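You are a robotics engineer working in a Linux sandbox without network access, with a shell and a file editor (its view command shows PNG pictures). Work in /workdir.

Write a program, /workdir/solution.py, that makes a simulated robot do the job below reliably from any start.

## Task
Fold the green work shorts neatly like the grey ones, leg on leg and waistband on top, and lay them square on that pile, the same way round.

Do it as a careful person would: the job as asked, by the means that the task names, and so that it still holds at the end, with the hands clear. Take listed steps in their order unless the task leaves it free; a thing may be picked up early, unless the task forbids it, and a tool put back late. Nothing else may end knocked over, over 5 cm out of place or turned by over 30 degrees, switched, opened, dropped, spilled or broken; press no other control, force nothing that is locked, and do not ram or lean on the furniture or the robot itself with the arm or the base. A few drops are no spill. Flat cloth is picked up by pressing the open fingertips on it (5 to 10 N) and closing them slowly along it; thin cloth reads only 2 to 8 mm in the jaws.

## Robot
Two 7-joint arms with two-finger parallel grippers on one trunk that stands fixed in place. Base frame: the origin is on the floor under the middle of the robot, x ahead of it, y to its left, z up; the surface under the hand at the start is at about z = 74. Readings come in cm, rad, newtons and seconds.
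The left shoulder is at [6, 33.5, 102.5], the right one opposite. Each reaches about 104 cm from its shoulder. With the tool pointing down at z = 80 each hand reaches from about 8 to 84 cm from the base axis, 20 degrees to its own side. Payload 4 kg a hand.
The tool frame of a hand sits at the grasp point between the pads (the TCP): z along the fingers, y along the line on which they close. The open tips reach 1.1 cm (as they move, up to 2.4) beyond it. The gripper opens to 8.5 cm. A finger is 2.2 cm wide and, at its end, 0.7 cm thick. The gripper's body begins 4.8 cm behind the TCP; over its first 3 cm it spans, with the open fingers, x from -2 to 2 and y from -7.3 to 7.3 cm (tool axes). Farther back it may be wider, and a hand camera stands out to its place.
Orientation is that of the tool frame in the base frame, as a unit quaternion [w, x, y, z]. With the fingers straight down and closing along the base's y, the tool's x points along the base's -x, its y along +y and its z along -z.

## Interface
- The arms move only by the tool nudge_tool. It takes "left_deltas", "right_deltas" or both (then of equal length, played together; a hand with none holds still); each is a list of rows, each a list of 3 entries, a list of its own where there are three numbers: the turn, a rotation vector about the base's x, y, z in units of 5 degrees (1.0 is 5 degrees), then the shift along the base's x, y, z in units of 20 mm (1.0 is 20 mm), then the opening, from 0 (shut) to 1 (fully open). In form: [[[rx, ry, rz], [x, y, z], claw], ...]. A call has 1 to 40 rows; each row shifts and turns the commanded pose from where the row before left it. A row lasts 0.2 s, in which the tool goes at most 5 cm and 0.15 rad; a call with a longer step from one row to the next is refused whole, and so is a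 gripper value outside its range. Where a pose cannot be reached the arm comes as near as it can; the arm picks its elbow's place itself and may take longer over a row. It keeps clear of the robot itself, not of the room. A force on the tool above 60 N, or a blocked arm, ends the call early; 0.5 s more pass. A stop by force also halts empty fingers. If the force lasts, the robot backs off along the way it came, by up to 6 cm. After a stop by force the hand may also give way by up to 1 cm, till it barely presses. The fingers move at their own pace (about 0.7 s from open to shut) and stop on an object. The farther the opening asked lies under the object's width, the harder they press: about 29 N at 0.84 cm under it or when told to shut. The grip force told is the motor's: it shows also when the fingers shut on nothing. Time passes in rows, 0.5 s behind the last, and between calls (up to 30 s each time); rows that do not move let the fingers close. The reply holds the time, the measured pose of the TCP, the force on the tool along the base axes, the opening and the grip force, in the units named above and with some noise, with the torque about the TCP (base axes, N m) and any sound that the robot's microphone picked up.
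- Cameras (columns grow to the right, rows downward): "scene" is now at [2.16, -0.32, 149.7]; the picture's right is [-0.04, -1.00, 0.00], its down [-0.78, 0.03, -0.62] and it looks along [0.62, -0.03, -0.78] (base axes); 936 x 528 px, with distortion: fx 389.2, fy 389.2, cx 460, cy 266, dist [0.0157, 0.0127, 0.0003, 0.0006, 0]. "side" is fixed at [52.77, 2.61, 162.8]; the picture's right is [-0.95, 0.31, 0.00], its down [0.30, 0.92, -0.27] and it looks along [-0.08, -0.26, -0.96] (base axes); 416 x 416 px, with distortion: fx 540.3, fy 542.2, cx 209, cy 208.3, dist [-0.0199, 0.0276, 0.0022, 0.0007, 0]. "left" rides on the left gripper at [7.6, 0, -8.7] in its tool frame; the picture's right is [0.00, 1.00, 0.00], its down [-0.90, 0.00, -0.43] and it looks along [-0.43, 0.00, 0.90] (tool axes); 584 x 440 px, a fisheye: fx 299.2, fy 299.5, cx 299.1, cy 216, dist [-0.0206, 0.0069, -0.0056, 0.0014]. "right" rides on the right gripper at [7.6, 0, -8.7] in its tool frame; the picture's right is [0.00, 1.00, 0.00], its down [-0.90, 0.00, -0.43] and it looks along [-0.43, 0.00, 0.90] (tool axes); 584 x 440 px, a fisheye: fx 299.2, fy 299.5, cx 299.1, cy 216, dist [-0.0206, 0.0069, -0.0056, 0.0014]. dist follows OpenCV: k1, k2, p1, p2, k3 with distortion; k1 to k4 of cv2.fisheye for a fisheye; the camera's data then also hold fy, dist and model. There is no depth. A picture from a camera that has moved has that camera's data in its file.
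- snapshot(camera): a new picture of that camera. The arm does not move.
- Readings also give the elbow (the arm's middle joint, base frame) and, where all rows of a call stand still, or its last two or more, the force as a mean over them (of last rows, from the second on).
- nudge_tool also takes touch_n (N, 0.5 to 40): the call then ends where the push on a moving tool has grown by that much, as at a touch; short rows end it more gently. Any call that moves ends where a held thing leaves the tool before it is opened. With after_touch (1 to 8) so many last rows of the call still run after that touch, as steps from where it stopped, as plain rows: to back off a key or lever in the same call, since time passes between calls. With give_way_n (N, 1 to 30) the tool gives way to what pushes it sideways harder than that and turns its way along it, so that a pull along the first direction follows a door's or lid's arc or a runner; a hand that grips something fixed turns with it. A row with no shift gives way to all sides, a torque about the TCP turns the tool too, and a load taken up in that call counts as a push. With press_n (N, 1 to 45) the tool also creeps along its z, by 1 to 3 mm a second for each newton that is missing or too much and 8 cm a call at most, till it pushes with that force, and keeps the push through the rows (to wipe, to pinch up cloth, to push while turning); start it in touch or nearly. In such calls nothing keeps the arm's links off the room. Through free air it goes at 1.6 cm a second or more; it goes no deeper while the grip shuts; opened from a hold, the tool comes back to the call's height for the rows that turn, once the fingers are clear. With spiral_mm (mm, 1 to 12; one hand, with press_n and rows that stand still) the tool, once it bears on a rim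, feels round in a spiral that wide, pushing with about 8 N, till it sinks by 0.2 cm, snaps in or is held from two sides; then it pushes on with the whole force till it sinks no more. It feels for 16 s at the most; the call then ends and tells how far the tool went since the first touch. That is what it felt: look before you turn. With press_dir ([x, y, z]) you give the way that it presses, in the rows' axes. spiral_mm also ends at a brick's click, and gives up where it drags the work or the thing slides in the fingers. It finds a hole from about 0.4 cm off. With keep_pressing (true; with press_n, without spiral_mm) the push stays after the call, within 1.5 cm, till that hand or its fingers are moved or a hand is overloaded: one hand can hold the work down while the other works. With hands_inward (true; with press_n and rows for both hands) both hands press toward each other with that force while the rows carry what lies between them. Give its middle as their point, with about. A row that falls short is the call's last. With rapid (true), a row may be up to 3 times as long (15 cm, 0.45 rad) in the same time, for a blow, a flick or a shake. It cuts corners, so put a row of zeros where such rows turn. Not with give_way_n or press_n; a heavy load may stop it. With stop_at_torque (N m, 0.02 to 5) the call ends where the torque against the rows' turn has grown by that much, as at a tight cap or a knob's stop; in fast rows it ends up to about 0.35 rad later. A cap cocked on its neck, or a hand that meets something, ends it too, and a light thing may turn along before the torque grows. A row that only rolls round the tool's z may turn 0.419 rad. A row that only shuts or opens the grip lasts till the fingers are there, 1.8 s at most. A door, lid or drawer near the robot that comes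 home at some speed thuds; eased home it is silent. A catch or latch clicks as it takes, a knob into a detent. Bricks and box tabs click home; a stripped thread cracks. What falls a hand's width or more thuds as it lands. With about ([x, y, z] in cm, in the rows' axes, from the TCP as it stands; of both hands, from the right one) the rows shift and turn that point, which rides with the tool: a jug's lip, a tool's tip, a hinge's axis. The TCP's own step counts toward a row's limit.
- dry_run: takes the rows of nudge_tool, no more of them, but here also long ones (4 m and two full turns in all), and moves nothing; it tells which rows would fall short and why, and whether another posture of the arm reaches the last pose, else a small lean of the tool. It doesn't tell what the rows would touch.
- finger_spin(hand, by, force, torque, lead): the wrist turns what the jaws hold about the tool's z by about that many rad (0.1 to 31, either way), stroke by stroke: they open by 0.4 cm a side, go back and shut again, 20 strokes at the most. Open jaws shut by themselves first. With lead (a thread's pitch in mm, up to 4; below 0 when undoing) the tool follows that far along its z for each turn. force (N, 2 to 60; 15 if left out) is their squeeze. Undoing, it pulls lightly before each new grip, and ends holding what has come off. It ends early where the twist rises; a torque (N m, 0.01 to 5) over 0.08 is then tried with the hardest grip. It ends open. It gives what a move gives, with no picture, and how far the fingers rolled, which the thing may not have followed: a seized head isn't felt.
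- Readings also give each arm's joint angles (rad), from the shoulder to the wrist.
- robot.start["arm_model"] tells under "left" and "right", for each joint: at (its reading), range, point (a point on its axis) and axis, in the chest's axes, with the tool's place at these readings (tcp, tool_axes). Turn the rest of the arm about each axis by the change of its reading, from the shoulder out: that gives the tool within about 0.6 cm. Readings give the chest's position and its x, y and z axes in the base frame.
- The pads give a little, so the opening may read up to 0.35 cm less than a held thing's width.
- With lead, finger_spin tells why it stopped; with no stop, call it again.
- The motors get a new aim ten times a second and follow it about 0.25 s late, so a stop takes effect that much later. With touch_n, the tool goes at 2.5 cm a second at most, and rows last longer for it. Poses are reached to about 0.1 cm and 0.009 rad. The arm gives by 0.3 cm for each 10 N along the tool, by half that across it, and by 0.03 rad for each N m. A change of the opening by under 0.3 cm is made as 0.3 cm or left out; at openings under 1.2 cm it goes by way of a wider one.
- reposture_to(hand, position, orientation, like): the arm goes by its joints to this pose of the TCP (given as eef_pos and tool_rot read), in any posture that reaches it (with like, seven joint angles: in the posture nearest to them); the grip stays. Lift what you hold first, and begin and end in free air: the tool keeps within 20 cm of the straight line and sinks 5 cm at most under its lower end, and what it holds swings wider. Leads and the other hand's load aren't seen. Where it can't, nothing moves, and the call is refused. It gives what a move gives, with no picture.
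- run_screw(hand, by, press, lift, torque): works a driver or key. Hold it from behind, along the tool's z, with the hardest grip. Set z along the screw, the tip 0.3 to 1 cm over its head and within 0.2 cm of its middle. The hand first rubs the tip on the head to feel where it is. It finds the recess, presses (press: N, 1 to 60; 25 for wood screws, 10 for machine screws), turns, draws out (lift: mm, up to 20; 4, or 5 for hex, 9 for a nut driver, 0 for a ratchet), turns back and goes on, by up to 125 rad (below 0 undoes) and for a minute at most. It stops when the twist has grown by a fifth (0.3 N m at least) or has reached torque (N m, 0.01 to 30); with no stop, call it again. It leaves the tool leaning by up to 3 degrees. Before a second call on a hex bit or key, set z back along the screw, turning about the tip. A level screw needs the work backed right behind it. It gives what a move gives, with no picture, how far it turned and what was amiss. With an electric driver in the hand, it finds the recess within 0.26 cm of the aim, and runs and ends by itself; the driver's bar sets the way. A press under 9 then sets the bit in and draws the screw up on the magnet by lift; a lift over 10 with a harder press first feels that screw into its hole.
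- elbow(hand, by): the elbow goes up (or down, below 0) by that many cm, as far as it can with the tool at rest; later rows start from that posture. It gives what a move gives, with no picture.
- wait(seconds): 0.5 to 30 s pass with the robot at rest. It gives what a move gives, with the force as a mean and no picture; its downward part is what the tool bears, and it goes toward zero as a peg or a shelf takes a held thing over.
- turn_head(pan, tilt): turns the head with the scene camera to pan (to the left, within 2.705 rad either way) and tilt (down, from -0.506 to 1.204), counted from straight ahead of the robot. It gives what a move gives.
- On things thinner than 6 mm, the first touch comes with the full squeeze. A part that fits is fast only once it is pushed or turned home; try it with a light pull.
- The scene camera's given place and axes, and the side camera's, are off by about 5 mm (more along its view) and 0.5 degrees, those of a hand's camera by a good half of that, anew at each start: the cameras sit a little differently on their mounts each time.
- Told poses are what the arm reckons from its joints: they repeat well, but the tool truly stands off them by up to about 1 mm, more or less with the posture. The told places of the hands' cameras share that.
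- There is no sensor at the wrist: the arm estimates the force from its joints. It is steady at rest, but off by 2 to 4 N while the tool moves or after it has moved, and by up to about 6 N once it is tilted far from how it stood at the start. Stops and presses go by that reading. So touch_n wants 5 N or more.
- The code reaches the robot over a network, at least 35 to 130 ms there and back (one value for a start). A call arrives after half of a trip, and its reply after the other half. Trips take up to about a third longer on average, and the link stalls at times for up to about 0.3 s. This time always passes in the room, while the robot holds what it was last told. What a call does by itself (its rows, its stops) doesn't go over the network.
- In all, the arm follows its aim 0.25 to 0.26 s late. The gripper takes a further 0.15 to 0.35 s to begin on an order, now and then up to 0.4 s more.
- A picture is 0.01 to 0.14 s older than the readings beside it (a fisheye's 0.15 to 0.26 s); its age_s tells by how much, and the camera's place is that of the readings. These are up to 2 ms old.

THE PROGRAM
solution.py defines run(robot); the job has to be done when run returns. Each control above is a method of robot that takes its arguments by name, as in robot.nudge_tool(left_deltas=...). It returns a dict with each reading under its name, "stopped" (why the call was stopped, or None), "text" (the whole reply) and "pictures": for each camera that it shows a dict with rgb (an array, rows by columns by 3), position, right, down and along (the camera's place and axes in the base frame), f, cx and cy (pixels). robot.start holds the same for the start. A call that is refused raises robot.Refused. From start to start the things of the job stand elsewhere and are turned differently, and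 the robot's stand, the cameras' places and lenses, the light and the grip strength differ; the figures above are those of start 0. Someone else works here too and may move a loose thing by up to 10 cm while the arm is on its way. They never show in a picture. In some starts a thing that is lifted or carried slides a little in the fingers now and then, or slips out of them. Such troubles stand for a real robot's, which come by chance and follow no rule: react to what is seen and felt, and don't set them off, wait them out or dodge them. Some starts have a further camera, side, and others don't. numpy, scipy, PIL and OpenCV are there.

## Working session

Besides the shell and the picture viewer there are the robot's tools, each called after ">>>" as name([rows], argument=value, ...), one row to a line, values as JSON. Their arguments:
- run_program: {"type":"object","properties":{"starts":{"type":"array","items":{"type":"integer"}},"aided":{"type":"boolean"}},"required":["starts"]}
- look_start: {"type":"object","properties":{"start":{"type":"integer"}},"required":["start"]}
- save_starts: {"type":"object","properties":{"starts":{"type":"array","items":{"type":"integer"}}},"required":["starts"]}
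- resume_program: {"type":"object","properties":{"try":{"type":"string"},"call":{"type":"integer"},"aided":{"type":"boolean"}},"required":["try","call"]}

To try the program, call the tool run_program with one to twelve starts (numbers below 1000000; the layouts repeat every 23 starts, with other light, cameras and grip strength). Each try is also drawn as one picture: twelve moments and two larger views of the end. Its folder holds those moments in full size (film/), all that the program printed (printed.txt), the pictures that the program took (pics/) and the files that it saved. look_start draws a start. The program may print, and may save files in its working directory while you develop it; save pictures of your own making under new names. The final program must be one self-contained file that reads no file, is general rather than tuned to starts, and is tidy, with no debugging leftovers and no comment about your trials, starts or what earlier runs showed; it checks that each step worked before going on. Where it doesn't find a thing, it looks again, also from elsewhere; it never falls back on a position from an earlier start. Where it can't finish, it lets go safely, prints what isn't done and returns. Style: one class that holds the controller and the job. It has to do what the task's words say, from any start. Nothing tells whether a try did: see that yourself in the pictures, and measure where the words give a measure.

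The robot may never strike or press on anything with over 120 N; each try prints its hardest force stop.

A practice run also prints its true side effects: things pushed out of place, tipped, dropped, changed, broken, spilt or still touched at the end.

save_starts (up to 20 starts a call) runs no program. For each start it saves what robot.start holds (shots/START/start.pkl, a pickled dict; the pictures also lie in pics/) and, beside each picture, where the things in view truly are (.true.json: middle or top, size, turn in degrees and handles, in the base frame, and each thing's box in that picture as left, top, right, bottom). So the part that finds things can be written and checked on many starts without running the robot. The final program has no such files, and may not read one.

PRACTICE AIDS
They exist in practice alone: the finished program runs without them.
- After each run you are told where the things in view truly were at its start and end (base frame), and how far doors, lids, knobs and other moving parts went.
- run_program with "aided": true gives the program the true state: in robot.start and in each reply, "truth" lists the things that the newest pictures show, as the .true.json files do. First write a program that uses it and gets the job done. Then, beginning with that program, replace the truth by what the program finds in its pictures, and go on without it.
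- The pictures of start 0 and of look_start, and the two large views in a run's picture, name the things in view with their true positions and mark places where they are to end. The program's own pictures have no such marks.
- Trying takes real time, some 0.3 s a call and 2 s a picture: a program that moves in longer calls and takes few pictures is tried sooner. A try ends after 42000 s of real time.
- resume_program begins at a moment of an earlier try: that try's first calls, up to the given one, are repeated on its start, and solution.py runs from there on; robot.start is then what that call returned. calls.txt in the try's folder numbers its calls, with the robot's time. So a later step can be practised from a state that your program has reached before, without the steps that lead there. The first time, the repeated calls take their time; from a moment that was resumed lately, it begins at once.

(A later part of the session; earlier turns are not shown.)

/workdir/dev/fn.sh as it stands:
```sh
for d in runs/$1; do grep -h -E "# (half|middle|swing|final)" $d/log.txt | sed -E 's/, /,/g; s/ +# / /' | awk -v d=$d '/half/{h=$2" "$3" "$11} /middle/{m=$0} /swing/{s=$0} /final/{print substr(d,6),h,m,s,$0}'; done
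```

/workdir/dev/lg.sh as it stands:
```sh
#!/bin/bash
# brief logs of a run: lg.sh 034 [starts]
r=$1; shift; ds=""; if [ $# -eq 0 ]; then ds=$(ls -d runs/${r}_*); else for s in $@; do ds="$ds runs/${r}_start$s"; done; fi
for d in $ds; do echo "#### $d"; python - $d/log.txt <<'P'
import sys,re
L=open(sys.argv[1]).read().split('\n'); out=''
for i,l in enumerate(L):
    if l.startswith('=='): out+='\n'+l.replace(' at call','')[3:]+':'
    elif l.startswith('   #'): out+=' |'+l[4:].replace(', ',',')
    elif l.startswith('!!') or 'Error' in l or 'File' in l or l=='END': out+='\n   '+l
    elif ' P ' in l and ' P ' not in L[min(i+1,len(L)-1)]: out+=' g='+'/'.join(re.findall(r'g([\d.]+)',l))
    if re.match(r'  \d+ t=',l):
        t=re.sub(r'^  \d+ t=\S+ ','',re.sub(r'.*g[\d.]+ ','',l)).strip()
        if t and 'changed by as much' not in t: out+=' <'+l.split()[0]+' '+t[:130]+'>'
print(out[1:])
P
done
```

>>> run_program(starts=[46,47,27,53,78,149,59,60,38,39,25,35], aided=true)

```text
start 46: the program ran to its end; ended at 191 s after 92 calls; force stops 0; side effects: none; picture: runs/080_start46/film.png
truly, at the start (base frame, cm): green shorts middle [58.8, -9.6, 77.3], its own corners (two of the hem, then the upper outer ends) [[53.9, -9.7, 74.1], [57.1, -21.0, 74.1], [68.1, -19.9, 74.4], [67.2, -4.8, 74.3]], the middle of its top edge [62.6, -16.6, 74.1], 19% lying open; notched end middle [48.2, 39.4, 82.5], turned -84.0 degrees; plain end middle [47.7, 44.2, 82.5], turned -84.0 degrees; sample box middle [66.5, 41.8, 82.6], turned -84.0 degrees; folded grey shorts middle [64.0, -49.4, 76.4], turned -83.0 degrees; folded grey shorts middle [62.3, -51.0, 74.8], turned -85.0 degrees
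truly, at the end (base frame, cm): green shorts middle [62.7, -48.3, 78.3], its own corners (two of the hem, then the upper outer ends) [[73.4, -62.4, 78.6], [70.9, -65.0, 78.1], [77.3, -51.2, 80.1], [76.6, -50.3, 78.6]], the middle of its top edge [75.0, -33.5, 78.6], 30% lying open; notched end middle [48.2, 39.4, 82.5], turned -84.0 degrees; plain end middle [47.7, 44.2, 82.5], turned -84.0 degrees; folded grey shorts middle [64.0, -49.4, 76.4], turned -83.0 degrees; folded grey shorts middle [62.3, -51.0, 74.8], turned -85.0 degrees; sample box middle [66.5, 41.8, 82.6], turned -84.0 degrees; plywood back middle [47.2, 62.4, 81.1], turned -84.0 degrees

start 47: the program ran to its end; ended at 195 s after 95 calls; force stops 0; side effects: none; picture: runs/080_start47/film.png
truly, at the start (base frame, cm): green shorts middle [58.1, -19.5, 77.3], its own corners (two of the hem, then the upper outer ends) [[53.4, -18.3, 74.1], [53.3, -30.0, 74.1], [64.1, -32.0, 74.4], [67.5, -17.2, 74.3]], the middle of its top edge [59.8, -27.3, 74.1], 19% lying open; notched end middle [45.6, 30.6, 82.5], turned -91.0 degrees; folded grey shorts middle [50.2, -59.4, 76.4], turned -90.0 degrees; plain end middle [45.7, 35.4, 82.5], turned -91.0 degrees; folded grey shorts middle [48.3, -60.9, 74.8], turned -92.0 degrees; sample box middle [64.1, 30.7, 82.6], turned -91.0 degrees
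truly, at the end (base frame, cm): green shorts middle [48.8, -58.6, 78.2], its own corners (two of the hem, then the upper outer ends) [[56.7, -75.3, 78.1], [54.4, -76.8, 77.0], [63.5, -62.7, 80.2], [62.9, -62.9, 78.2]], the middle of its top edge [63.4, -45.4, 77.9], 30% lying open; notched end middle [45.6, 30.6, 82.5], turned -91.0 degrees; plain end middle [45.7, 35.4, 82.5], turned -91.0 degrees; folded grey shorts middle [50.2, -59.4, 76.4], turned -90.0 degrees; folded grey shorts middle [48.3, -60.9, 74.8], turned -92.0 degrees; sample box middle [64.1, 30.7, 82.6], turned -91.0 degrees; plywood back middle [47.6, 53.5, 81.1], turned -91.0 degrees

start 27: the program ran to its end; ended at 198 s after 95 calls; force stops 0; side effects: none; picture: runs/080_start27/film.png
truly, at the start (base frame, cm): green shorts middle [50.8, 9.0, 77.3], its own corners (two of the hem, then the upper outer ends) [[45.9, 8.5, 74.1], [50.0, -2.6, 74.1], [60.8, -0.6, 74.4], [58.8, 14.4, 74.3]], the middle of its top edge [55.1, 2.3, 74.1], 19% lying open; notched end middle [34.9, 50.7, 82.5], turned -81.0 degrees; sample box middle [53.1, 54.1, 82.6], turned -81.0 degrees; plain end middle [34.2, 55.5, 82.5], turned -81.0 degrees; folded grey shorts middle [55.6, -37.0, 76.4], turned -79.0 degrees; folded grey shorts middle [54.0, -38.8, 74.8], turned -82.0 degrees
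truly, at the end (base frame, cm): green shorts middle [54.6, -35.5, 78.3], its own corners (two of the hem, then the upper outer ends) [[65.8, -51.7, 78.2], [63.7, -51.3, 77.2], [69.5, -36.4, 81.6], [70.0, -36.1, 78.9]], the middle of its top edge [65.6, -19.3, 78.2], 30% lying open; notched end middle [34.9, 50.7, 82.5], turned -81.0 degrees; folded grey shorts middle [55.6, -37.0, 76.4], turned -79.0 degrees; sample box middle [53.1, 54.1, 82.6], turned -81.0 degrees; folded grey shorts middle [54.0, -38.8, 74.8], turned -82.0 degrees

start 53: the program ran to its end; ended at 188 s after 92 calls; force stops 0; side effects: none; picture: runs/080_start53/film.png
truly, at the start (base frame, cm): green shorts middle [63.3, -1.3, 77.3], its own corners (two of the hem, then the upper outer ends) [[58.6, 0.1, 74.1], [58.0, -11.6, 74.1], [68.7, -14.1, 74.4], [72.8, 0.4, 74.3]], the middle of its top edge [64.6, -9.2, 74.1], 18% lying open; notched end middle [43.9, 42.3, 82.5], turned -80.0 degrees; plain end middle [43.1, 47.0, 82.5], turned -80.0 degrees; sample box middle [62.0, 45.8, 82.6], turned -80.0 degrees; folded grey shorts middle [65.0, -45.4, 76.4], turned -79.0 degrees; folded grey shorts middle [63.4, -47.1, 74.8], turned -82.0 degrees
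truly, at the end (base frame, cm): green shorts middle [64.2, -45.2, 78.4], its own corners (two of the hem, then the upper outer ends) [[75.8, -59.6, 79.2], [73.8, -59.9, 78.1], [78.4, -47.7, 80.4], [78.3, -48.6, 77.6]], the middle of its top edge [75.9, -30.8, 77.5], 29% lying open; notched end middle [43.9, 42.3, 82.5], turned -80.0 degrees; plain end middle [43.1, 47.0, 82.5], turned -80.0 degrees; folded grey shorts middle [65.0, -45.4, 76.4], turned -79.0 degrees; folded grey shorts middle [63.4, -47.1, 74.8], turned -82.0 degrees; sample box middle [62.0, 45.8, 82.6], turned -80.0 degrees; plywood back middle [41.5, 65.1, 81.1], turned -80.0 degrees

start 78: the program ran to its end; ended at 376 s after 182 calls; force stops 0; side effects: none; picture: runs/080_start78/film.png
truly, at the start (base frame, cm): green shorts middle [56.8, 3.2, 77.3], its own corners (two of the hem, then the upper outer ends) [[52.0, 2.5, 74.1], [56.5, -8.4, 74.1], [67.2, -6.0, 74.4], [64.7, 8.9, 74.3]], the middle of its top edge [61.4, -3.3, 74.1], 19% lying open; notched end middle [39.2, 41.8, 82.5], turned -77.0 degrees; sample box middle [57.2, 46.3, 82.6], turned -77.0 degrees; plain end middle [38.2, 46.5, 82.5], turned -77.0 degrees
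truly, at the end (base frame, cm): green shorts middle [63.6, -43.4, 78.3], its own corners (two of the hem, then the upper outer ends) [[75.6, -57.1, 78.1], [71.7, -57.7, 78.1], [79.0, -44.4, 80.7], [78.5, -45.0, 78.2]], the middle of its top edge [74.9, -27.4, 77.8], 30% lying open; notched end middle [39.2, 41.8, 82.5], turned -77.0 degrees; plain end middle [38.2, 46.5, 82.5], turned -77.0 degrees; folded grey shorts middle [65.3, -44.5, 76.4], turned -76.0 degrees; folded grey shorts middle [63.8, -46.4, 74.8], turned -79.0 degrees; sample box middle [57.2, 46.3, 82.6], turned -77.0 degrees; plywood back middle [35.6, 64.5, 81.1], turned -77.0 degrees
Setback: the fold has fallen open.

start 149: the program ran to its end; ended at 188 s after 91 calls; force stops 0; side effects: none; picture: runs/080_start149/film.png
truly, at the start (base frame, cm): green shorts middle [44.3, -2.2, 77.3], its own corners (two of the hem, then the upper outer ends) [[39.4, -1.7, 74.1], [41.4, -13.4, 74.1], [52.4, -13.4, 74.4], [53.1, 1.7, 74.3]], the middle of its top edge [47.3, -9.5, 74.1], 19% lying open; folded grey shorts middle [50.1, -50.3, 76.4], turned -83.0 degrees; folded grey shorts middle [48.4, -52.0, 74.8], turned -85.0 degrees; notched end middle [34.3, 38.5, 82.5], turned -84.0 degrees; sample box middle [52.6, 40.9, 82.6], turned -84.0 degrees; plain end middle [33.8, 43.3, 82.5], turned -84.0 degrees
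truly, at the end (base frame, cm): green shorts middle [49.0, -49.6, 78.3], its own corners (two of the hem, then the upper outer ends) [[58.4, -65.7, 77.3], [55.3, -63.7, 77.3], [64.1, -50.6, 79.1], [63.6, -51.9, 77.8]], the middle of its top edge [60.8, -34.6, 77.4], 30% lying open; notched end middle [34.3, 38.5, 82.5], turned -84.0 degrees; plain end middle [33.8, 43.3, 82.5], turned -84.0 degrees; folded grey shorts middle [50.1, -50.3, 76.4], turned -83.0 degrees; folded grey shorts middle [48.4, -52.0, 74.8], turned -85.0 degrees; sample box middle [52.6, 40.9, 82.6], turned -84.0 degrees; plywood back middle [33.3, 61.4, 81.1], turned -84.0 degrees

start 59: the program ran to its end; ended at 190 s after 92 calls; force stops 0; side effects: none; picture: runs/080_start59/film.png
truly, at the start (base frame, cm): green shorts middle [49.9, 5.1, 77.3], its own corners (two of the hem, then the upper outer ends) [[45.3, 6.6, 74.1], [44.7, -5.2, 74.1], [55.5, -7.6, 74.4], [59.4, 7.0, 74.3]], the middle of its top edge [51.4, -2.7, 74.1], 19% lying open; folded grey shorts middle [54.0, -41.3, 76.4], turned -84.0 degrees; notched end middle [40.5, 47.8, 82.5], turned -85.0 degrees; folded grey shorts middle [52.3, -43.0, 74.8], turned -87.0 degrees; sample box middle [58.9, 49.7, 82.6], turned -85.0 degrees; plain end middle [40.1, 52.6, 82.5], turned -85.0 degrees
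truly, at the end (base frame, cm): green shorts middle [53.0, -41.4, 78.3], its own corners (two of the hem, then the upper outer ends) [[62.4, -56.9, 77.6], [60.1, -54.9, 77.4], [66.2, -43.8, 81.8], [67.3, -46.4, 78.5]], the middle of its top edge [66.5, -29.1, 77.4], 30% lying open; notched end middle [40.5, 47.8, 82.5], turned -85.0 degrees; plain end middle [40.1, 52.6, 82.5], turned -85.0 degrees; folded grey shorts middle [54.0, -41.3, 76.4], turned -84.0 degrees; folded grey shorts middle [52.3, -43.0, 74.8], turned -87.0 degrees; sample box middle [58.9, 49.7, 82.6], turned -85.0 degrees

start 60: the program ran to its end; ended at 191 s after 94 calls; force stops 0; side effects: none; picture: runs/080_start60/film.png
truly, at the start (base frame, cm): green shorts middle [42.0, -10.2, 77.3], its own corners (two of the hem, then the upper outer ends) [[37.3, -8.9, 74.1], [37.1, -20.7, 74.1], [47.8, -22.8, 74.4], [51.4, -8.1, 74.3]], the middle of its top edge [43.6, -18.0, 74.1], 19% lying open; notched end middle [37.5, 30.5, 82.5], turned -91.0 degrees; folded grey shorts middle [41.8, -59.6, 76.4], turned -90.0 degrees; plain end middle [37.6, 35.3, 82.5], turned -91.0 degrees; sample box middle [56.0, 30.5, 82.6], turned -91.0 degrees; folded grey shorts middle [39.9, -61.0, 74.8], turned -93.0 degrees
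truly, at the end (base frame, cm): green shorts middle [40.9, -58.0, 78.3], its own corners (two of the hem, then the upper outer ends) [[49.7, -73.8, 77.6], [46.5, -73.7, 77.6], [55.1, -61.4, 80.2], [53.6, -64.6, 78.3]], the middle of its top edge [54.8, -48.2, 77.6], 29% lying open; notched end middle [37.5, 30.5, 82.5], turned -91.0 degrees; plain end middle [37.6, 35.3, 82.5], turned -91.0 degrees; folded grey shorts middle [41.8, -59.6, 76.4], turned -90.0 degrees; folded grey shorts middle [39.9, -61.0, 74.8], turned -93.0 degrees; sample box middle [56.0, 30.5, 82.6], turned -91.0 degrees; plywood back middle [39.5, 53.3, 81.1], turned -91.0 degrees

start 38: the program ran to its end; ended at 404 s after 213 calls; force stops 0; side effects: ws shorts is still touched; picture: runs/080_start38/film.png
truly, at the start (base frame, cm): green shorts middle [56.8, 3.1, 77.3], its own corners (two of the hem, then the upper outer ends) [[52.4, 5.3, 74.1], [49.7, -6.1, 74.1], [59.8, -10.5, 74.4], [66.4, 3.2, 74.3]], the middle of its top edge [56.7, -4.9, 74.1], 19% lying open; notched end middle [50.6, 45.4, 82.5], turned -94.0 degrees; plain end middle [50.9, 50.2, 82.5], turned -94.0 degrees; folded grey shorts middle [51.2, -44.8, 76.4], turned -92.0 degrees
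truly, at the end (base frame, cm): green shorts middle [52.8, 12.2, 83.4], its own corners (two of the hem, then the upper outer ends) [[62.8, 11.3, 74.7], [65.7, -5.5, 74.1], [55.4, 7.2, 83.9], [48.8, 21.3, 107.6]], the middle of its top edge [57.3, 18.3, 91.1], 22% lying open; notched end middle [50.6, 45.4, 82.5], turned -94.0 degrees; plain end middle [50.9, 50.2, 82.5], turned -94.0 degrees; folded grey shorts middle [51.2, -44.9, 76.4], turned -93.0 degrees; folded grey shorts middle [49.3, -46.2, 74.8], turned -95.0 degrees; sample box middle [69.1, 44.6, 82.6], turned -94.0 degrees
The lower leg doesn't lie flat.
Setback: the left hand has no cloth.
Setback: the cloth is not where it was.

start 39: the program ran to its end; ended at 196 s after 94 calls; force stops 0; side effects: none; picture: runs/080_start39/film.png
truly, at the start (base frame, cm): green shorts middle [46.4, 11.0, 77.3], its own corners (two of the hem, then the upper outer ends) [[41.6, 10.5, 74.1], [45.6, -0.6, 74.1], [56.4, 1.3, 74.4], [54.5, 16.3, 74.3]], the middle of its top edge [50.7, 4.3, 74.1], 19% lying open; sample box middle [55.3, 51.8, 82.6], turned -90.0 degrees; notched end middle [36.8, 51.4, 82.5], turned -90.0 degrees; plain end middle [36.8, 56.2, 82.5], turned -90.0 degrees; folded grey shorts middle [42.9, -38.6, 76.4], turned -89.0 degrees; folded grey shorts middle [41.0, -40.1, 74.8], turned -91.0 degrees
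truly, at the end (base frame, cm): green shorts middle [42.3, -37.4, 78.3], its own corners (two of the hem, then the upper outer ends) [[51.9, -53.3, 77.9], [49.7, -54.4, 77.4], [56.7, -41.7, 80.7], [56.4, -42.3, 77.5]], the middle of its top edge [57.4, -24.9, 78.1], 30% lying open; notched end middle [36.8, 51.4, 82.5], turned -90.0 degrees; folded grey shorts middle [42.9, -38.6, 76.4], turned -89.0 degrees; sample box middle [55.3, 51.8, 82.6], turned -90.0 degrees; folded grey shorts middle [41.0, -40.1, 74.8], turned -91.0 degrees

start 25: the program ran to its end; ended at 196 s after 94 calls; force stops 0; side effects: none; picture: runs/080_start25/film.png
truly, at the start (base frame, cm): green shorts middle [47.0, -20.6, 77.3], its own corners (two of the hem, then the upper outer ends) [[43.2, -17.6, 74.1], [38.5, -28.4, 74.1], [47.7, -34.5, 74.4], [56.5, -22.2, 74.3]], the middle of its top edge [45.6, -28.5, 74.1], 19% lying open; sample box middle [59.2, 20.9, 82.6], turned -93.0 degrees; notched end middle [40.7, 21.5, 82.5], turned -93.0 degrees; plain end middle [40.9, 26.3, 82.5], turned -93.0 degrees
truly, at the end (base frame, cm): green shorts middle [41.3, -68.1, 78.3], its own corners (two of the hem, then the upper outer ends) [[47.7, -85.7, 78.3], [47.6, -84.7, 77.0], [55.3, -73.0, 80.4], [55.4, -72.6, 77.3]], the middle of its top edge [56.3, -56.7, 77.7], 29% lying open; folded grey shorts middle [41.9, -68.7, 76.4], turned -92.0 degrees; folded grey shorts middle [40.0, -70.1, 74.8], turned -95.0 degrees; sample box middle [59.2, 20.9, 82.6], turned -93.0 degrees

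start 35: the program ran to its end; ended at 198 s after 94 calls; force stops 0; side effects: none; picture: runs/080_start35/film.png
truly, at the start (base frame, cm): green shorts middle [57.8, 3.8, 77.3], its own corners (two of the hem, then the upper outer ends) [[52.9, 3.4, 74.1], [56.8, -7.7, 74.1], [67.7, -5.9, 74.4], [65.9, 9.1, 74.3]], the middle of its top edge [62.0, -2.9, 74.1], 18% lying open; notched end middle [45.1, 42.5, 82.5], turned -81.0 degrees; sample box middle [63.3, 45.7, 82.6], turned -81.0 degrees; plain end middle [44.3, 47.2, 82.5], turned -81.0 degrees
truly, at the end (base frame, cm): green shorts middle [63.2, -44.9, 78.4], its own corners (two of the hem, then the upper outer ends) [[75.3, -57.5, 79.3], [72.0, -59.8, 78.5], [78.7, -47.2, 80.4], [78.3, -46.9, 78.5]], the middle of its top edge [75.4, -29.5, 78.5], 30% lying open; notched end middle [45.1, 42.5, 82.5], turned -81.0 degrees; plain end middle [44.3, 47.2, 82.5], turned -81.0 degrees; folded grey shorts middle [65.3, -45.4, 76.4], turned -80.0 degrees; folded grey shorts middle [63.7, -47.2, 74.8], turned -82.0 degrees; sample box middle [63.3, 45.7, 82.6], turned -81.0 degrees; plywood back middle [43.0, 65.3, 81.1], turned -81.0 degrees
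```

```bash
cd /workdir; bash dev/lg.sh 080 38 78 | sed -E 's/<[0-9]+ (J|NECK)[^>]*>//g; s/\| ?tip [^|g]*//g' | cut -c1-220; bash dev/fn.sh '080*'; python dev/t_box.py '080*'; python dev/fin.py '080*'
```

```text
#### runs/080_start38
survey 0 t=0: | work [13.0,-34.4] 8.0 56.0 pile [10.6,-60.8] 1.3
take_corner 5 t=9: g=0.28
take_lowest 16 t=25: g=0.4
stretch 30 t=50: | drape 43.0 12.5 48.0 11.1 1189.5
take_apex 35 t=60: | rough 4.0 25 40 | end [84.2,1.2] g=0.47
stretch 47 t=81: | drape 43.0 -2.0 51.5 7.0 1449.5
turn_over 52 t=91: | reach 0 False 28.0 16.0 52.0
take_seam 55 t=102: g=0.33/0.33 | span 45.5
lay_again 67 t=120: | reach 9.0 False 28.0 16.0 49.0
fold_legs 71 t=135: | close [19.7,21.0] [26.4,-22.6] 44.1 2.8
take_seam 74 t=138: g=0.45/0.4 | span 43.1
stretch 84 t=156: | drape 42.9 0.0 64.0 5.9 1751.8
turn_over 88 t=164: | reach 0 False 28.0 16.0 52.0
take_seam 91 t=175: g=0.4/0.35 | span 46.2
lay_again 101 t=192: | reach 9.0 False 28.0 16.0 49.0 <103 stopped in row 6 (left hand): the held thing left the tool; the commanded pose is now the measured one stopped in row 6 (left hand>
   !! FAIL the left hand has no cloth
recover 103 t=197:
take_lowest 104 t=198: g=0.72
stretch 119 t=227: | drape 43.0 9.5 46.0 15.4 1150.0
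take_apex 124 t=236: | rough 4.0 25 40 | end [84.2,1.2] g=0.93
stretch 136 t=258: | drape 42.9 -1.5 53.5 7.0 1387.8
turn_over 141 t=268: | reach 0 False 28.0 16.0 52.0
take_seam 144 t=279:
   !! FAIL the cloth is not where it was
recover 149 t=286:
take_corner 150 t=287: g=0.35
take_lowest 161 t=304: g=0.47
stretch 175 t=331: | drape 42.9 4.5 42.0 3.9 1185.2
take_lowest 180 t=340: g=0.45
stretch 194 t=369: | drape 43.0 10.5 44.0 12.3 1144.5
take_apex 199 t=377:
take_lowest 199 t=377: g=0.35
stretch 213 t=404:
   END
#### runs/080_start78
survey 0 t=0: | work [14.0,-33.9] 6.0 58.0 pile [10.9,-59.8] 0.4
take_corner 5 t=9: g=0.36
take_lowest 16 t=26: g=0.32
stretch 28 t=48: | drape 43.0 13.0 50.0 12.6 1242.8
take_apex 33 t=56: | rough 4.0 25 40 | end [83.8,9.6] g=0.36
stretch 43 t=76: | drape 43.0 0.0 55.0 6.2 1484.8
turn_over 48 t=85: | reach 0 False 28.0 16.0 54.0
take_seam 51 t=96: g=0.47/0.36 | span 43.9
lay_again 63 t=114: | reach 9.0 False 28.0 16.0 50.0
fold_legs 67 t=127: | close [15.8,23.6] [28.7,-21.8] 47.3 0.9
check_legs 72 t=134: | half 1168.5 [0.7,1.9] [-0.2,0.4] [0.2,0.5] [-0.7,0.2] [-0.8,0.4] [-0.5,0.5] [1.0,2.0] [-0.9,-0.4] [-0.4,0.4]
take_middle 77 t=144: | middle [-10.0,32.0,42.1] [0.0,20.0,38.9] g=0.76/1.01
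lay_on_pile 82 t=157: | swing 0 5 0 [4.1,-3.6] [3.5,-26.6] | parcel 35.5 834.8
   !! FAIL the fold has fallen open
recover 86 t=166:
take_lowest 86 t=166: g=0.4
stretch 100 t=201: | drape 43.1 18.5 43.5 -1.3 1031.2
take_waist 105 t=210: | rough 4.0 0 40 | end [85.9,15.3] g=0.72
stretch 116 t=236: | drape 43.0 6.5 50.0 9.2 1394.0
take_apex 121 t=244: | rough 4.0 25 40 | end [83.8,9.6] g=0.36
stretch 131 t=267: | drape 43.0 -0.5 58.0 8.2 1570.0
turn_over 136 t=276: | reach 0 False 28.0 16.0 54.0
take_seam 139 t=288: g=0.58/0.32 | span 44.6
lay_again 151 t=304: | reach 9.0 False 28.0 16.0 50.0
fold_legs 155 t=317: | close [15.0,24.2] [29.5,-20.8] 47.3 0.9
check_legs 160 t=325: | half 1195.9 [0.8,2.2] [0.2,0.9] [-0.1,0.5] [-0.4,0.3] [-0.6,0.7] [0.6,0.9] [0.5,2.0] [-0.9,0.9] [-0.3,0.7]
take_middle 165 t=334: | middle [-10.0,32.0,43.3] [0.0,20.0,38.1] g=1.08/0.76
lay_on_pile 170 t=351: | swing 0 5 0 [4.1,-3.6] [3.5,-26.7] | parcel 23.0 572.0
check_pile 177 t=367: | final [-0.2,-0.5] -0.1 27.4 29.9 0.8 edges [[-0.5,0.7],[-0.3,-0.3]] out 0.4 750.4
   END
080_start149 1159.3 [-0.5,1.3] [-0.7,0.9]  middle [-10.0,20.0,42.1] [0.0,14.0,40.6]  swing 0 5 0 [3.9,-3.6] [3.5,-26.4]  final [-0.2,-1.1] 2.1 26.1 31.4 -3.0 edges [[0.2,-1.3],[-0.2,-0.3]] out 0.5 732.2
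080_start25 1108.7 [-0.3,0.9] [-0.4,0.5]  middle [-30.0,14.0,69.7] [0.0,14.0,34.2]  swing 0 5 12 [4.4,-4.2] [3.5,-27.0]  final [0.6,-1.6] -0.7 26.0 30.6 0.9 edges [[0.1,-2.1],[-0.3,-1.6]] out 0.4 696.2
080_start27 1150.8 [0.1,1.4] [-0.3,0.9]  middle [0.0,38.0,39.9] [0.0,20.0,51.9]  swing 0 5 0 [3.7,-3.2] [3.5,-26.3]  final [0.1,-0.7] 2.0 26.6 31.5 -2.9 edges [[0.3,-0.6],[0.2,0.6]] out 0.6 736.6
080_start35 1131.1 [-0.1,1.8] [-0.4,0.3]  middle [-10.0,20.0,39.0] [0.0,14.0,45.6]  swing 0 5 0 [4.2,-3.6] [3.5,-26.5]  final [-0.5,-1.3] -0.2 27.3 29.2 -0.1 edges [[-0.9,0.4],[-0.7,-0.9]] out 0.6 732.8
080_start39 1109.2 [-0.1,1.5] [-0.7,0.3]  middle [0.0,14.0,29.8] [0.0,2.0,75.4]  swing 0 5 0 [3.7,-3.2] [3.5,-26.2]  final [0.2,-1.1] -0.1 26.9 29.0 -0.9 edges [[-0.2,0.2],[0.1,-0.4]] out 0.9 716.0
080_start46 1097.6 [0.0,1.6] [-0.6,0.2]  middle [-10.0,20.0,40.8] [0.0,14.0,46.2]  swing 0 5 0 [4.3,-3.6] [3.5,-26.4]  final [0.1,-1.0] 0.2 26.1 30.2 -0.9 edges [[-0.1,-0.4],[-1.0,-0.5]] out 0.6 711.0
080_start47 1125.4 [-0.0,1.1] [-0.2,0.5]  middle [-20.0,14.0,52.5] [0.0,14.0,32.8]  swing 0 5 4 [4.3,-3.9] [3.5,-26.6]  final [-0.3,-0.9] 0.5 26.4 30.0 -2.9 edges [[-0.3,-0.5],[-0.6,-0.7]] out 0.5 712.7
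080_start53 1130.9 [-0.3,1.2] [-0.5,0.5]  middle [0.0,26.0,43.6] [0.0,20.0,37.0]  swing 0 5 0 [4.1,-3.2] [3.5,-26.4]  final [0.5,-1.7] -1.3 25.7 29.4 0.7 edges [[-0.2,-1.2],[-0.8,-1.6]] out 0.4 693.2
080_start59 1127.5 [-0.3,0.8] [-0.8,0.3]  middle [0.0,26.0,37.3] [0.0,14.0,51.8]  swing 0 5 0 [3.8,-3.2] [3.5,-26.5]  final [0.3,-2.4] -0.6 25.9 28.7 -0.1 edges [[0.0,-0.8],[-0.5,-1.6]] out 1.0 676.7
080_start60 1158.6 [0.4,1.0] [-0.6,0.9]  middle [-10.0,14.0,58.9] [0.0,14.0,36.5]  swing 0 5 0 [4.1,-3.6] [3.5,-26.5]  final [0.3,-0.5] -0.0 25.9 29.3 2.3 edges [[0.0,1.1],[-0.7,0.2]] out 0.9 709.2
080_start78 1195.9 [0.8,2.2] [-0.3,0.7]  middle [-10.0,32.0,43.3] [0.0,20.0,38.1]  swing 0 5 0 [4.1,-3.6] [3.5,-26.7]  final [-0.2,-0.5] -0.1 27.4 29.9 0.8 edges [[-0.5,0.7],[-0.3,-0.3]] out 0.4 750.4
080_149 L 26.7 W 29.6 near 0.0 far 27.4 left -0.1 right -32.1 | hems [ 19.7 -31.4] [ 16.9 -29. ] waist [ 27.2 -17.1] [ 26.5 -18.3] neck [25.9 -0.8] mid [ 12.3 -14.3]
080_25 L 26.5 W 29.5 near -0.1 far 27.1 left -1.4 right -32.9 | hems [ 19.2 -32.2] [ 19.  -31.2] waist [ 26.4 -19.3] [ 26.5 -18.9] neck [27. -3.] mid [ 12.3 -14.8]
080_27 L 26.9 W 29.9 near 0.1 far 28.0 left 0.8 right -31.8 | hems [ 20.9 -31.7] [ 18.9 -30.9] waist [ 27.2 -17.3] [ 27.8 -17.1] neck [26.4  0.2] mid [ 12.7 -13.8]
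080_35 L 27.1 W 30.1 near -1.1 far 27.3 left -0.7 right -31.0 | hems [ 21.7 -29. ] [ 18.  -30.7] waist [ 26.8 -19.4] [ 26.5 -19. ] neck [26.6 -1.4] mid [ 11.9 -14.5]
080_39 L 26.6 W 29.5 near -0.4 far 27.6 left -0.2 right -30.5 | hems [ 21.8 -30.3] [ 19.6 -31.4] waist [ 26.9 -18.8] [ 26.6 -19.4] neck [27.9 -2.1] mid [ 12.6 -14.2]
080_46 L 26.6 W 29.6 near -0.3 far 26.6 left -0.3 right -31.3 | hems [ 21.  -29.7] [ 18.2 -32. ] waist [ 26.3 -19.1] [ 25.7 -18.1] neck [26.3 -1.3] mid [ 12.2 -14.3]
080_47 L 26.5 W 29.4 near -0.5 far 26.8 left -0.5 right -31.2 | hems [ 19.9 -31.1] [ 17.6 -32.6] waist [ 26.6 -18.5] [ 26.  -18.7] neck [26.4 -1.2] mid [ 11.9 -14.5]
080_53 L 26.4 W 29.3 near -0.4 far 26.5 left -1.4 right -31.7 | hems [ 21.4 -31.3] [ 19.3 -31.2] waist [ 26.1 -20.1] [ 25.8 -20.9] neck [26.7 -3. ] mid [ 12.6 -15. ]
080_59 L 26.2 W 29.2 near -0.2 far 26.6 left -1.4 right -31.4 | hems [ 20.4 -31.2] [ 18.3 -29. ] waist [ 25.4 -18.5] [ 26.3 -21.2] neck [27.1 -3.9] mid [ 12.5 -14.9]
080_60 L 26.6 W 29.8 near -0.2 far 26.8 left 0.4 right -30.0 | hems [ 21.  -29.4] [ 17.8 -29.3] waist [ 26.5 -17. ] [ 25.  -20.2] neck [26.2 -3.8] mid [ 12.3 -13.6]
080_78 L 27.1 W 30.2 near -0.7 far 27.8 left -0.1 right -30.8 | hems [ 20.6 -30.5] [ 16.7 -30.2] waist [ 26.9 -18.9] [ 26.2 -19.3] neck [26.7 -1.4] mid [ 12.1 -14.4]
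080_start149/p2 {'top_z': 80.9} pile 26.7 29.6
080_start25/p21 {'top_z': 81.8} pile 26.5 29.5
080_start27/p21 {'top_z': 81.9} pile 26.9 29.9
080_start35/p21 {'top_z': 81.3} pile 27.1 30.1
080_start39/p21 {'top_z': 80.8} pile 26.6 29.5
080_start46/p20 {'top_z': 81.1} pile 26.6 29.6
080_start47/p22 {'top_z': 81.0} pile 26.5 29.4
080_start53/p20 {'top_z': 81.4} pile 26.4 29.3
080_start59/p20 {'top_z': 82.1} pile 26.2 29.2
080_start60/p20 {'top_z': 81.1} pile 26.6 29.8
080_start78/p39 {'top_z': 80.8} pile 27.1 30.2
```

View /workdir/out/a.png

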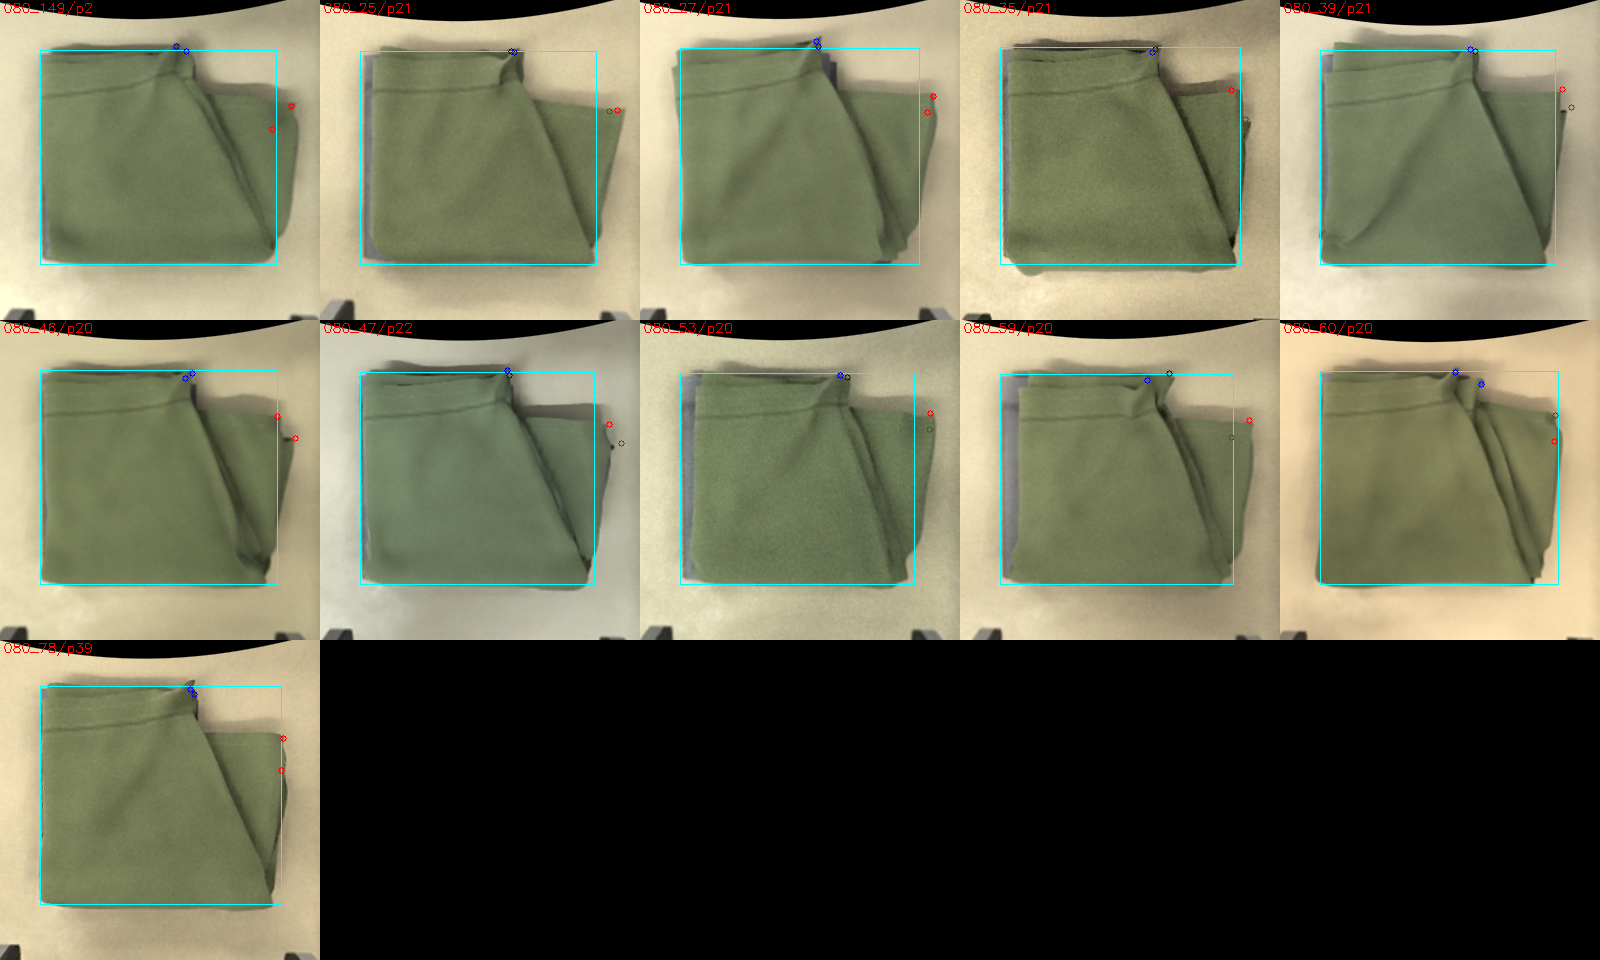

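```bash
cd /workdir; python - <<'E'
import cv2,glob,numpy as np
ims=[]
for s in (59,27,25,46,60,39):
    f=sorted(glob.glob(f'runs/080_start{s}/film/*.png'))[-1]; im=cv2.imread(f); print(f,im.shape)
    b,g,r=[im[...,i].astype(int) for i in range(3)]
    m=((g>r+3)&(g>b+15)&(g<140)&(r>g-25)).astype(np.uint8); m=cv2.morphologyEx(m,cv2.MORPH_OPEN,np.ones((7,7),np.uint8))
    n,l,st,c=cv2.connectedComponentsWithStats(m); k=1+st[1:,4].argmax(); x,y=map(int,c[k]); w=int(st[k,2]*0.7)
    ims.append(cv2.resize(im[max(0,y-int(w*.75)):y+int(w*.75),max(0,x-w):x+w],(520,390),interpolation=cv2.INTER_CUBIC))
cv2.imwrite('out/a.png',np.vstack([np.hstack(ims[:3]),np.hstack(ims[3:])]))
E
for s in 59 27 25 46 60 39; do grep snap runs/080_start$s/log.txt | tail -3 | cut -c1-150; done
```

```text
runs/080_start59/film/11_190s.png (400, 640, 3)
  75 snap p18 right [[77.9, -19.3, 75.5], [74.9, -18.1, 76.0], [56.3, 23.0, 76.5], [59.0, 22.3, 75.1]] 78.3
  84 snap p19 scene [[75.1, -55.9, 86.5], [71.4, -51.5, 87.8], [81.1, -42.7, 85.2], [74.6, -45.2, 82.3]] 108.2
  90 snap p20 right [[62.4, -56.9, 77.6], [60.1, -54.9, 77.4], [66.2, -43.8, 81.8], [67.3, -46.4, 78.5]] 82.1
  77 snap p19 right [[81.6, -8.9, 74.9], [80.5, -8.8, 76.6], [56.2, 32.2, 76.5], [57.3, 32.0, 75.5]] 77.3
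  87 snap p20 scene [[79.9, -47.7, 86.2], [76.1, -46.7, 87.6], [83.7, -35.8, 84.4], [78.5, -35.5, 80.7]] 108.1
  93 snap p21 right [[65.8, -51.7, 78.2], [63.7, -51.3, 77.2], [69.5, -36.4, 81.6], [70.0, -36.1, 78.9]] 81.9
  77 snap p19 right [[73.6, -45.9, 74.1], [74.3, -45.9, 76.3], [53.1, -4.0, 76.7], [53.0, -4.9, 74.3]] 78.3
  86 snap p20 scene [[68.9, -77.7, 87.2], [63.8, -77.9, 87.8], [69.7, -64.5, 82.9], [65.3, -65.5, 81.5]] 107.7
  92 snap p21 right [[47.7, -85.7, 78.3], [47.6, -84.7, 77.0], [55.3, -73.0, 80.4], [55.4, -72.6, 77.3]] 81.8
  75 snap p18 right [[76.6, -25.5, 74.2], [77.2, -23.8, 75.6], [56.4, 17.0, 76.8], [56.6, 16.0, 75.3]] 78.3
  84 snap p19 scene [[88.2, -58.5, 86.1], [83.0, -61.1, 88.0], [90.5, -48.2, 84.6], [86.5, -47.7, 83.2]] 108.0
  90 snap p20 right [[73.4, -62.4, 78.6], [70.9, -65.0, 78.1], [77.3, -51.2, 80.1], [76.6, -50.3, 78.6]] 81.1
  75 snap p18 right [[74.8, -35.5, 74.8], [73.9, -35.3, 77.0], [52.1, 6.1, 76.6], [53.9, 5.0, 74.5]] 77.6
  86 snap p19 scene [[63.0, -72.1, 85.0], [59.4, -72.9, 88.0], [67.2, -61.1, 84.0], [63.1, -63.5, 83.9]] 108.5
  92 snap p20 right [[49.7, -73.8, 77.6], [46.5, -73.7, 77.6], [55.1, -61.4, 80.2], [53.6, -64.6, 78.3]] 81.1
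  77 snap p19 right [[72.0, -18.2, 75.2], [70.0, -18.0, 75.4], [57.4, 27.5, 77.2], [58.4, 26.7, 74.8]] 77.8
  86 snap p20 scene [[64.1, -52.9, 85.7], [61.4, -53.3, 87.4], [71.3, -39.8, 84.2], [62.8, -41.6, 81.5]] 108.0
  92 snap p21 right [[51.9, -53.3, 77.9], [49.7, -54.4, 77.4], [56.7, -41.7, 80.7], [56.4, -42.3, 77.5]] 80.8Traceback (most recent call last):
  File "<stdin>", line 7, in <module>
ValueError: attempt to get argmax of an empty sequence
```

View /workdir/out/a.png

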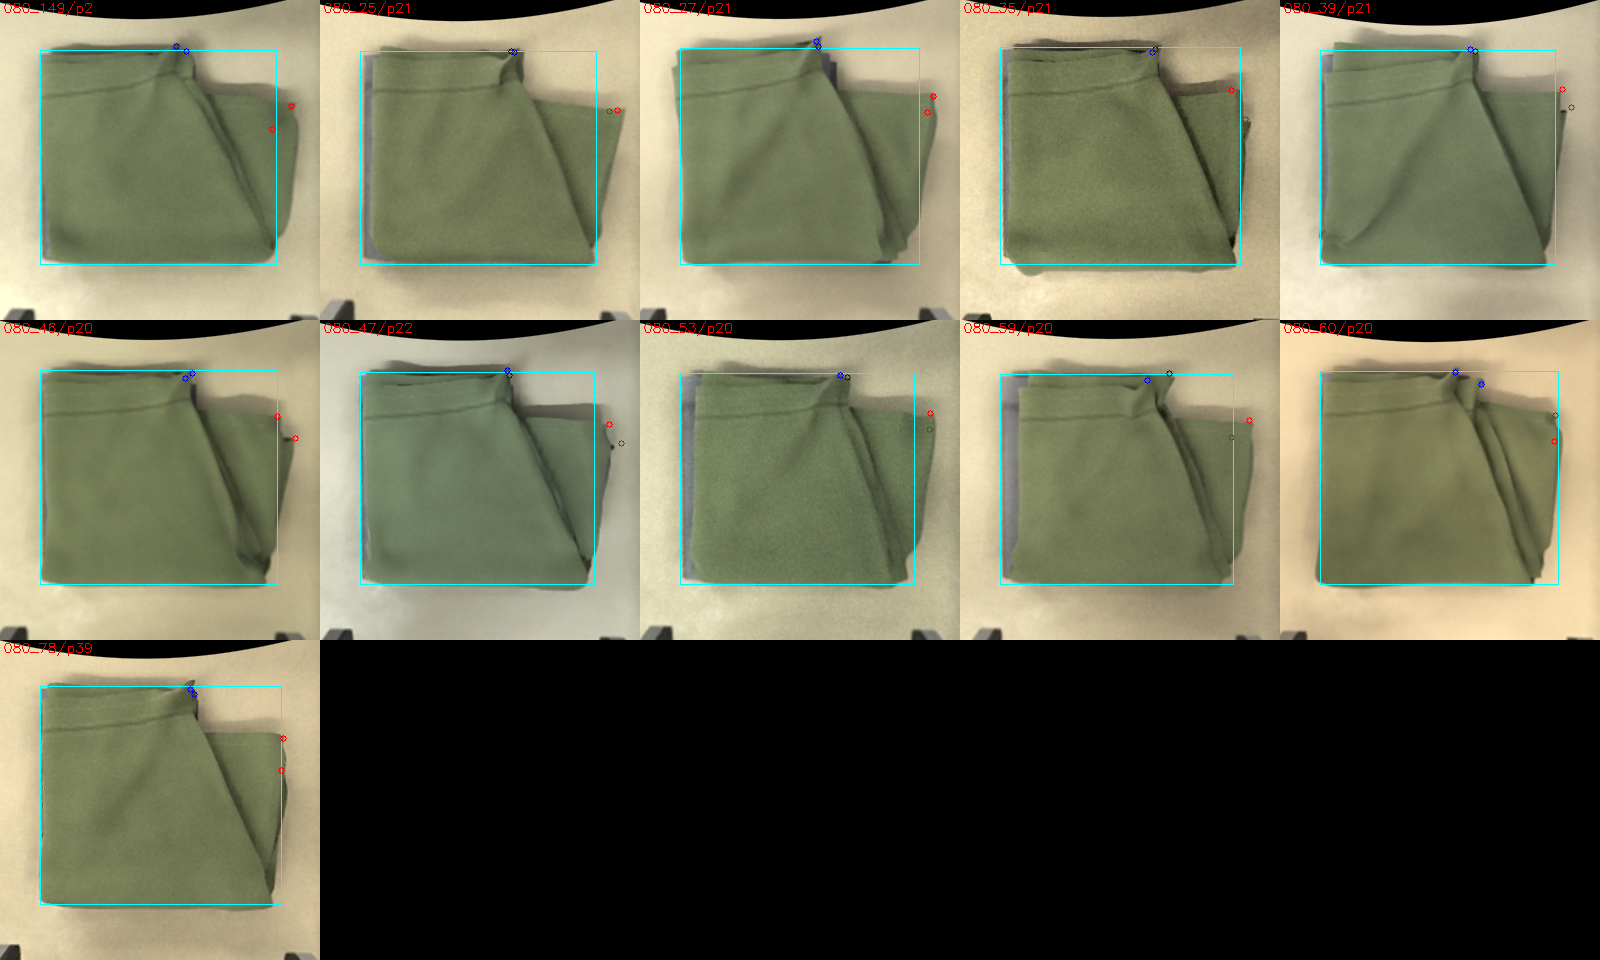

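```bash
cd /workdir; ls dev/*.py | tr '\n' ' '; grep -l -i -E "def (smooth|pat|stroke|flatten)" runs/*/solution.py | sed 's/_start.*//' | sort -u | tr '\n' ' '; grep -h -i -E "def _?(smooth|pat|stroke|flatten)" runs/*/solution.py | sort | uniq -c; python - <<'E'
import cv2,glob,numpy as np
ims=[cv2.imread(f'runs/080_start{s}/film.png')[600:] for s in (59,27)]
cv2.imwrite('out/a.png',np.vstack(ims))
E
```

```text
dev/a.py dev/arms.py dev/col.py dev/core.py dev/crop.py dev/e1.py dev/e10.py dev/e11.py dev/e12.py dev/e13.py dev/e14.py dev/e15.py dev/e16.py dev/e17.py dev/e18.py dev/e19.py dev/e2.py dev/e20.py dev/e21.py dev/e22.py dev/e23.py dev/e3.py dev/e4.py dev/e5.py dev/e6.py dev/e7.py dev/e8.py dev/e9.py dev/ed.py dev/fin.py dev/frames.py dev/full.py dev/geo.py dev/grips.py dev/lib.py dev/mock.py dev/mock_shapes.py dev/mockx.py dev/mont.py dev/pile.py dev/press.py dev/raw.py dev/seq.py dev/seq2.py dev/sheet.py dev/sil.py dev/t_box.py dev/t_cls.py dev/t_col.py dev/t_cr.py dev/t_des.py dev/t_ear.py dev/t_fin.py dev/t_flat.py dev/t_gap.py dev/t_lay.py dev/t_len.py dev/t_low.py dev/t_mid.py dev/t_mid2.py dev/t_mid3.py dev/t_opt.py dev/t_pile.py dev/t_survey.py dev/t_tab.py dev/t_trk.py dev/t_var.py dev/top.py dev/tt.py dev/wrap.py dev/x1.py dev/x2.py dev/x3.py dev/x4.py dev/x5.py dev/x6.py dev/x7.py dev/x_des.py dev/x_lay.py dev/x_lay2.py dev/x_mid.py dev/x_one.py dev/z.py runs/007 runs/008 runs/035 runs/036 runs/037 runs/038 runs/039 runs/040 runs/041 runs/042       2     def path(s,tag='',extra=0,step=4.0,rstep=0.13,**k):
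     18     def smooth_seam(self):
```

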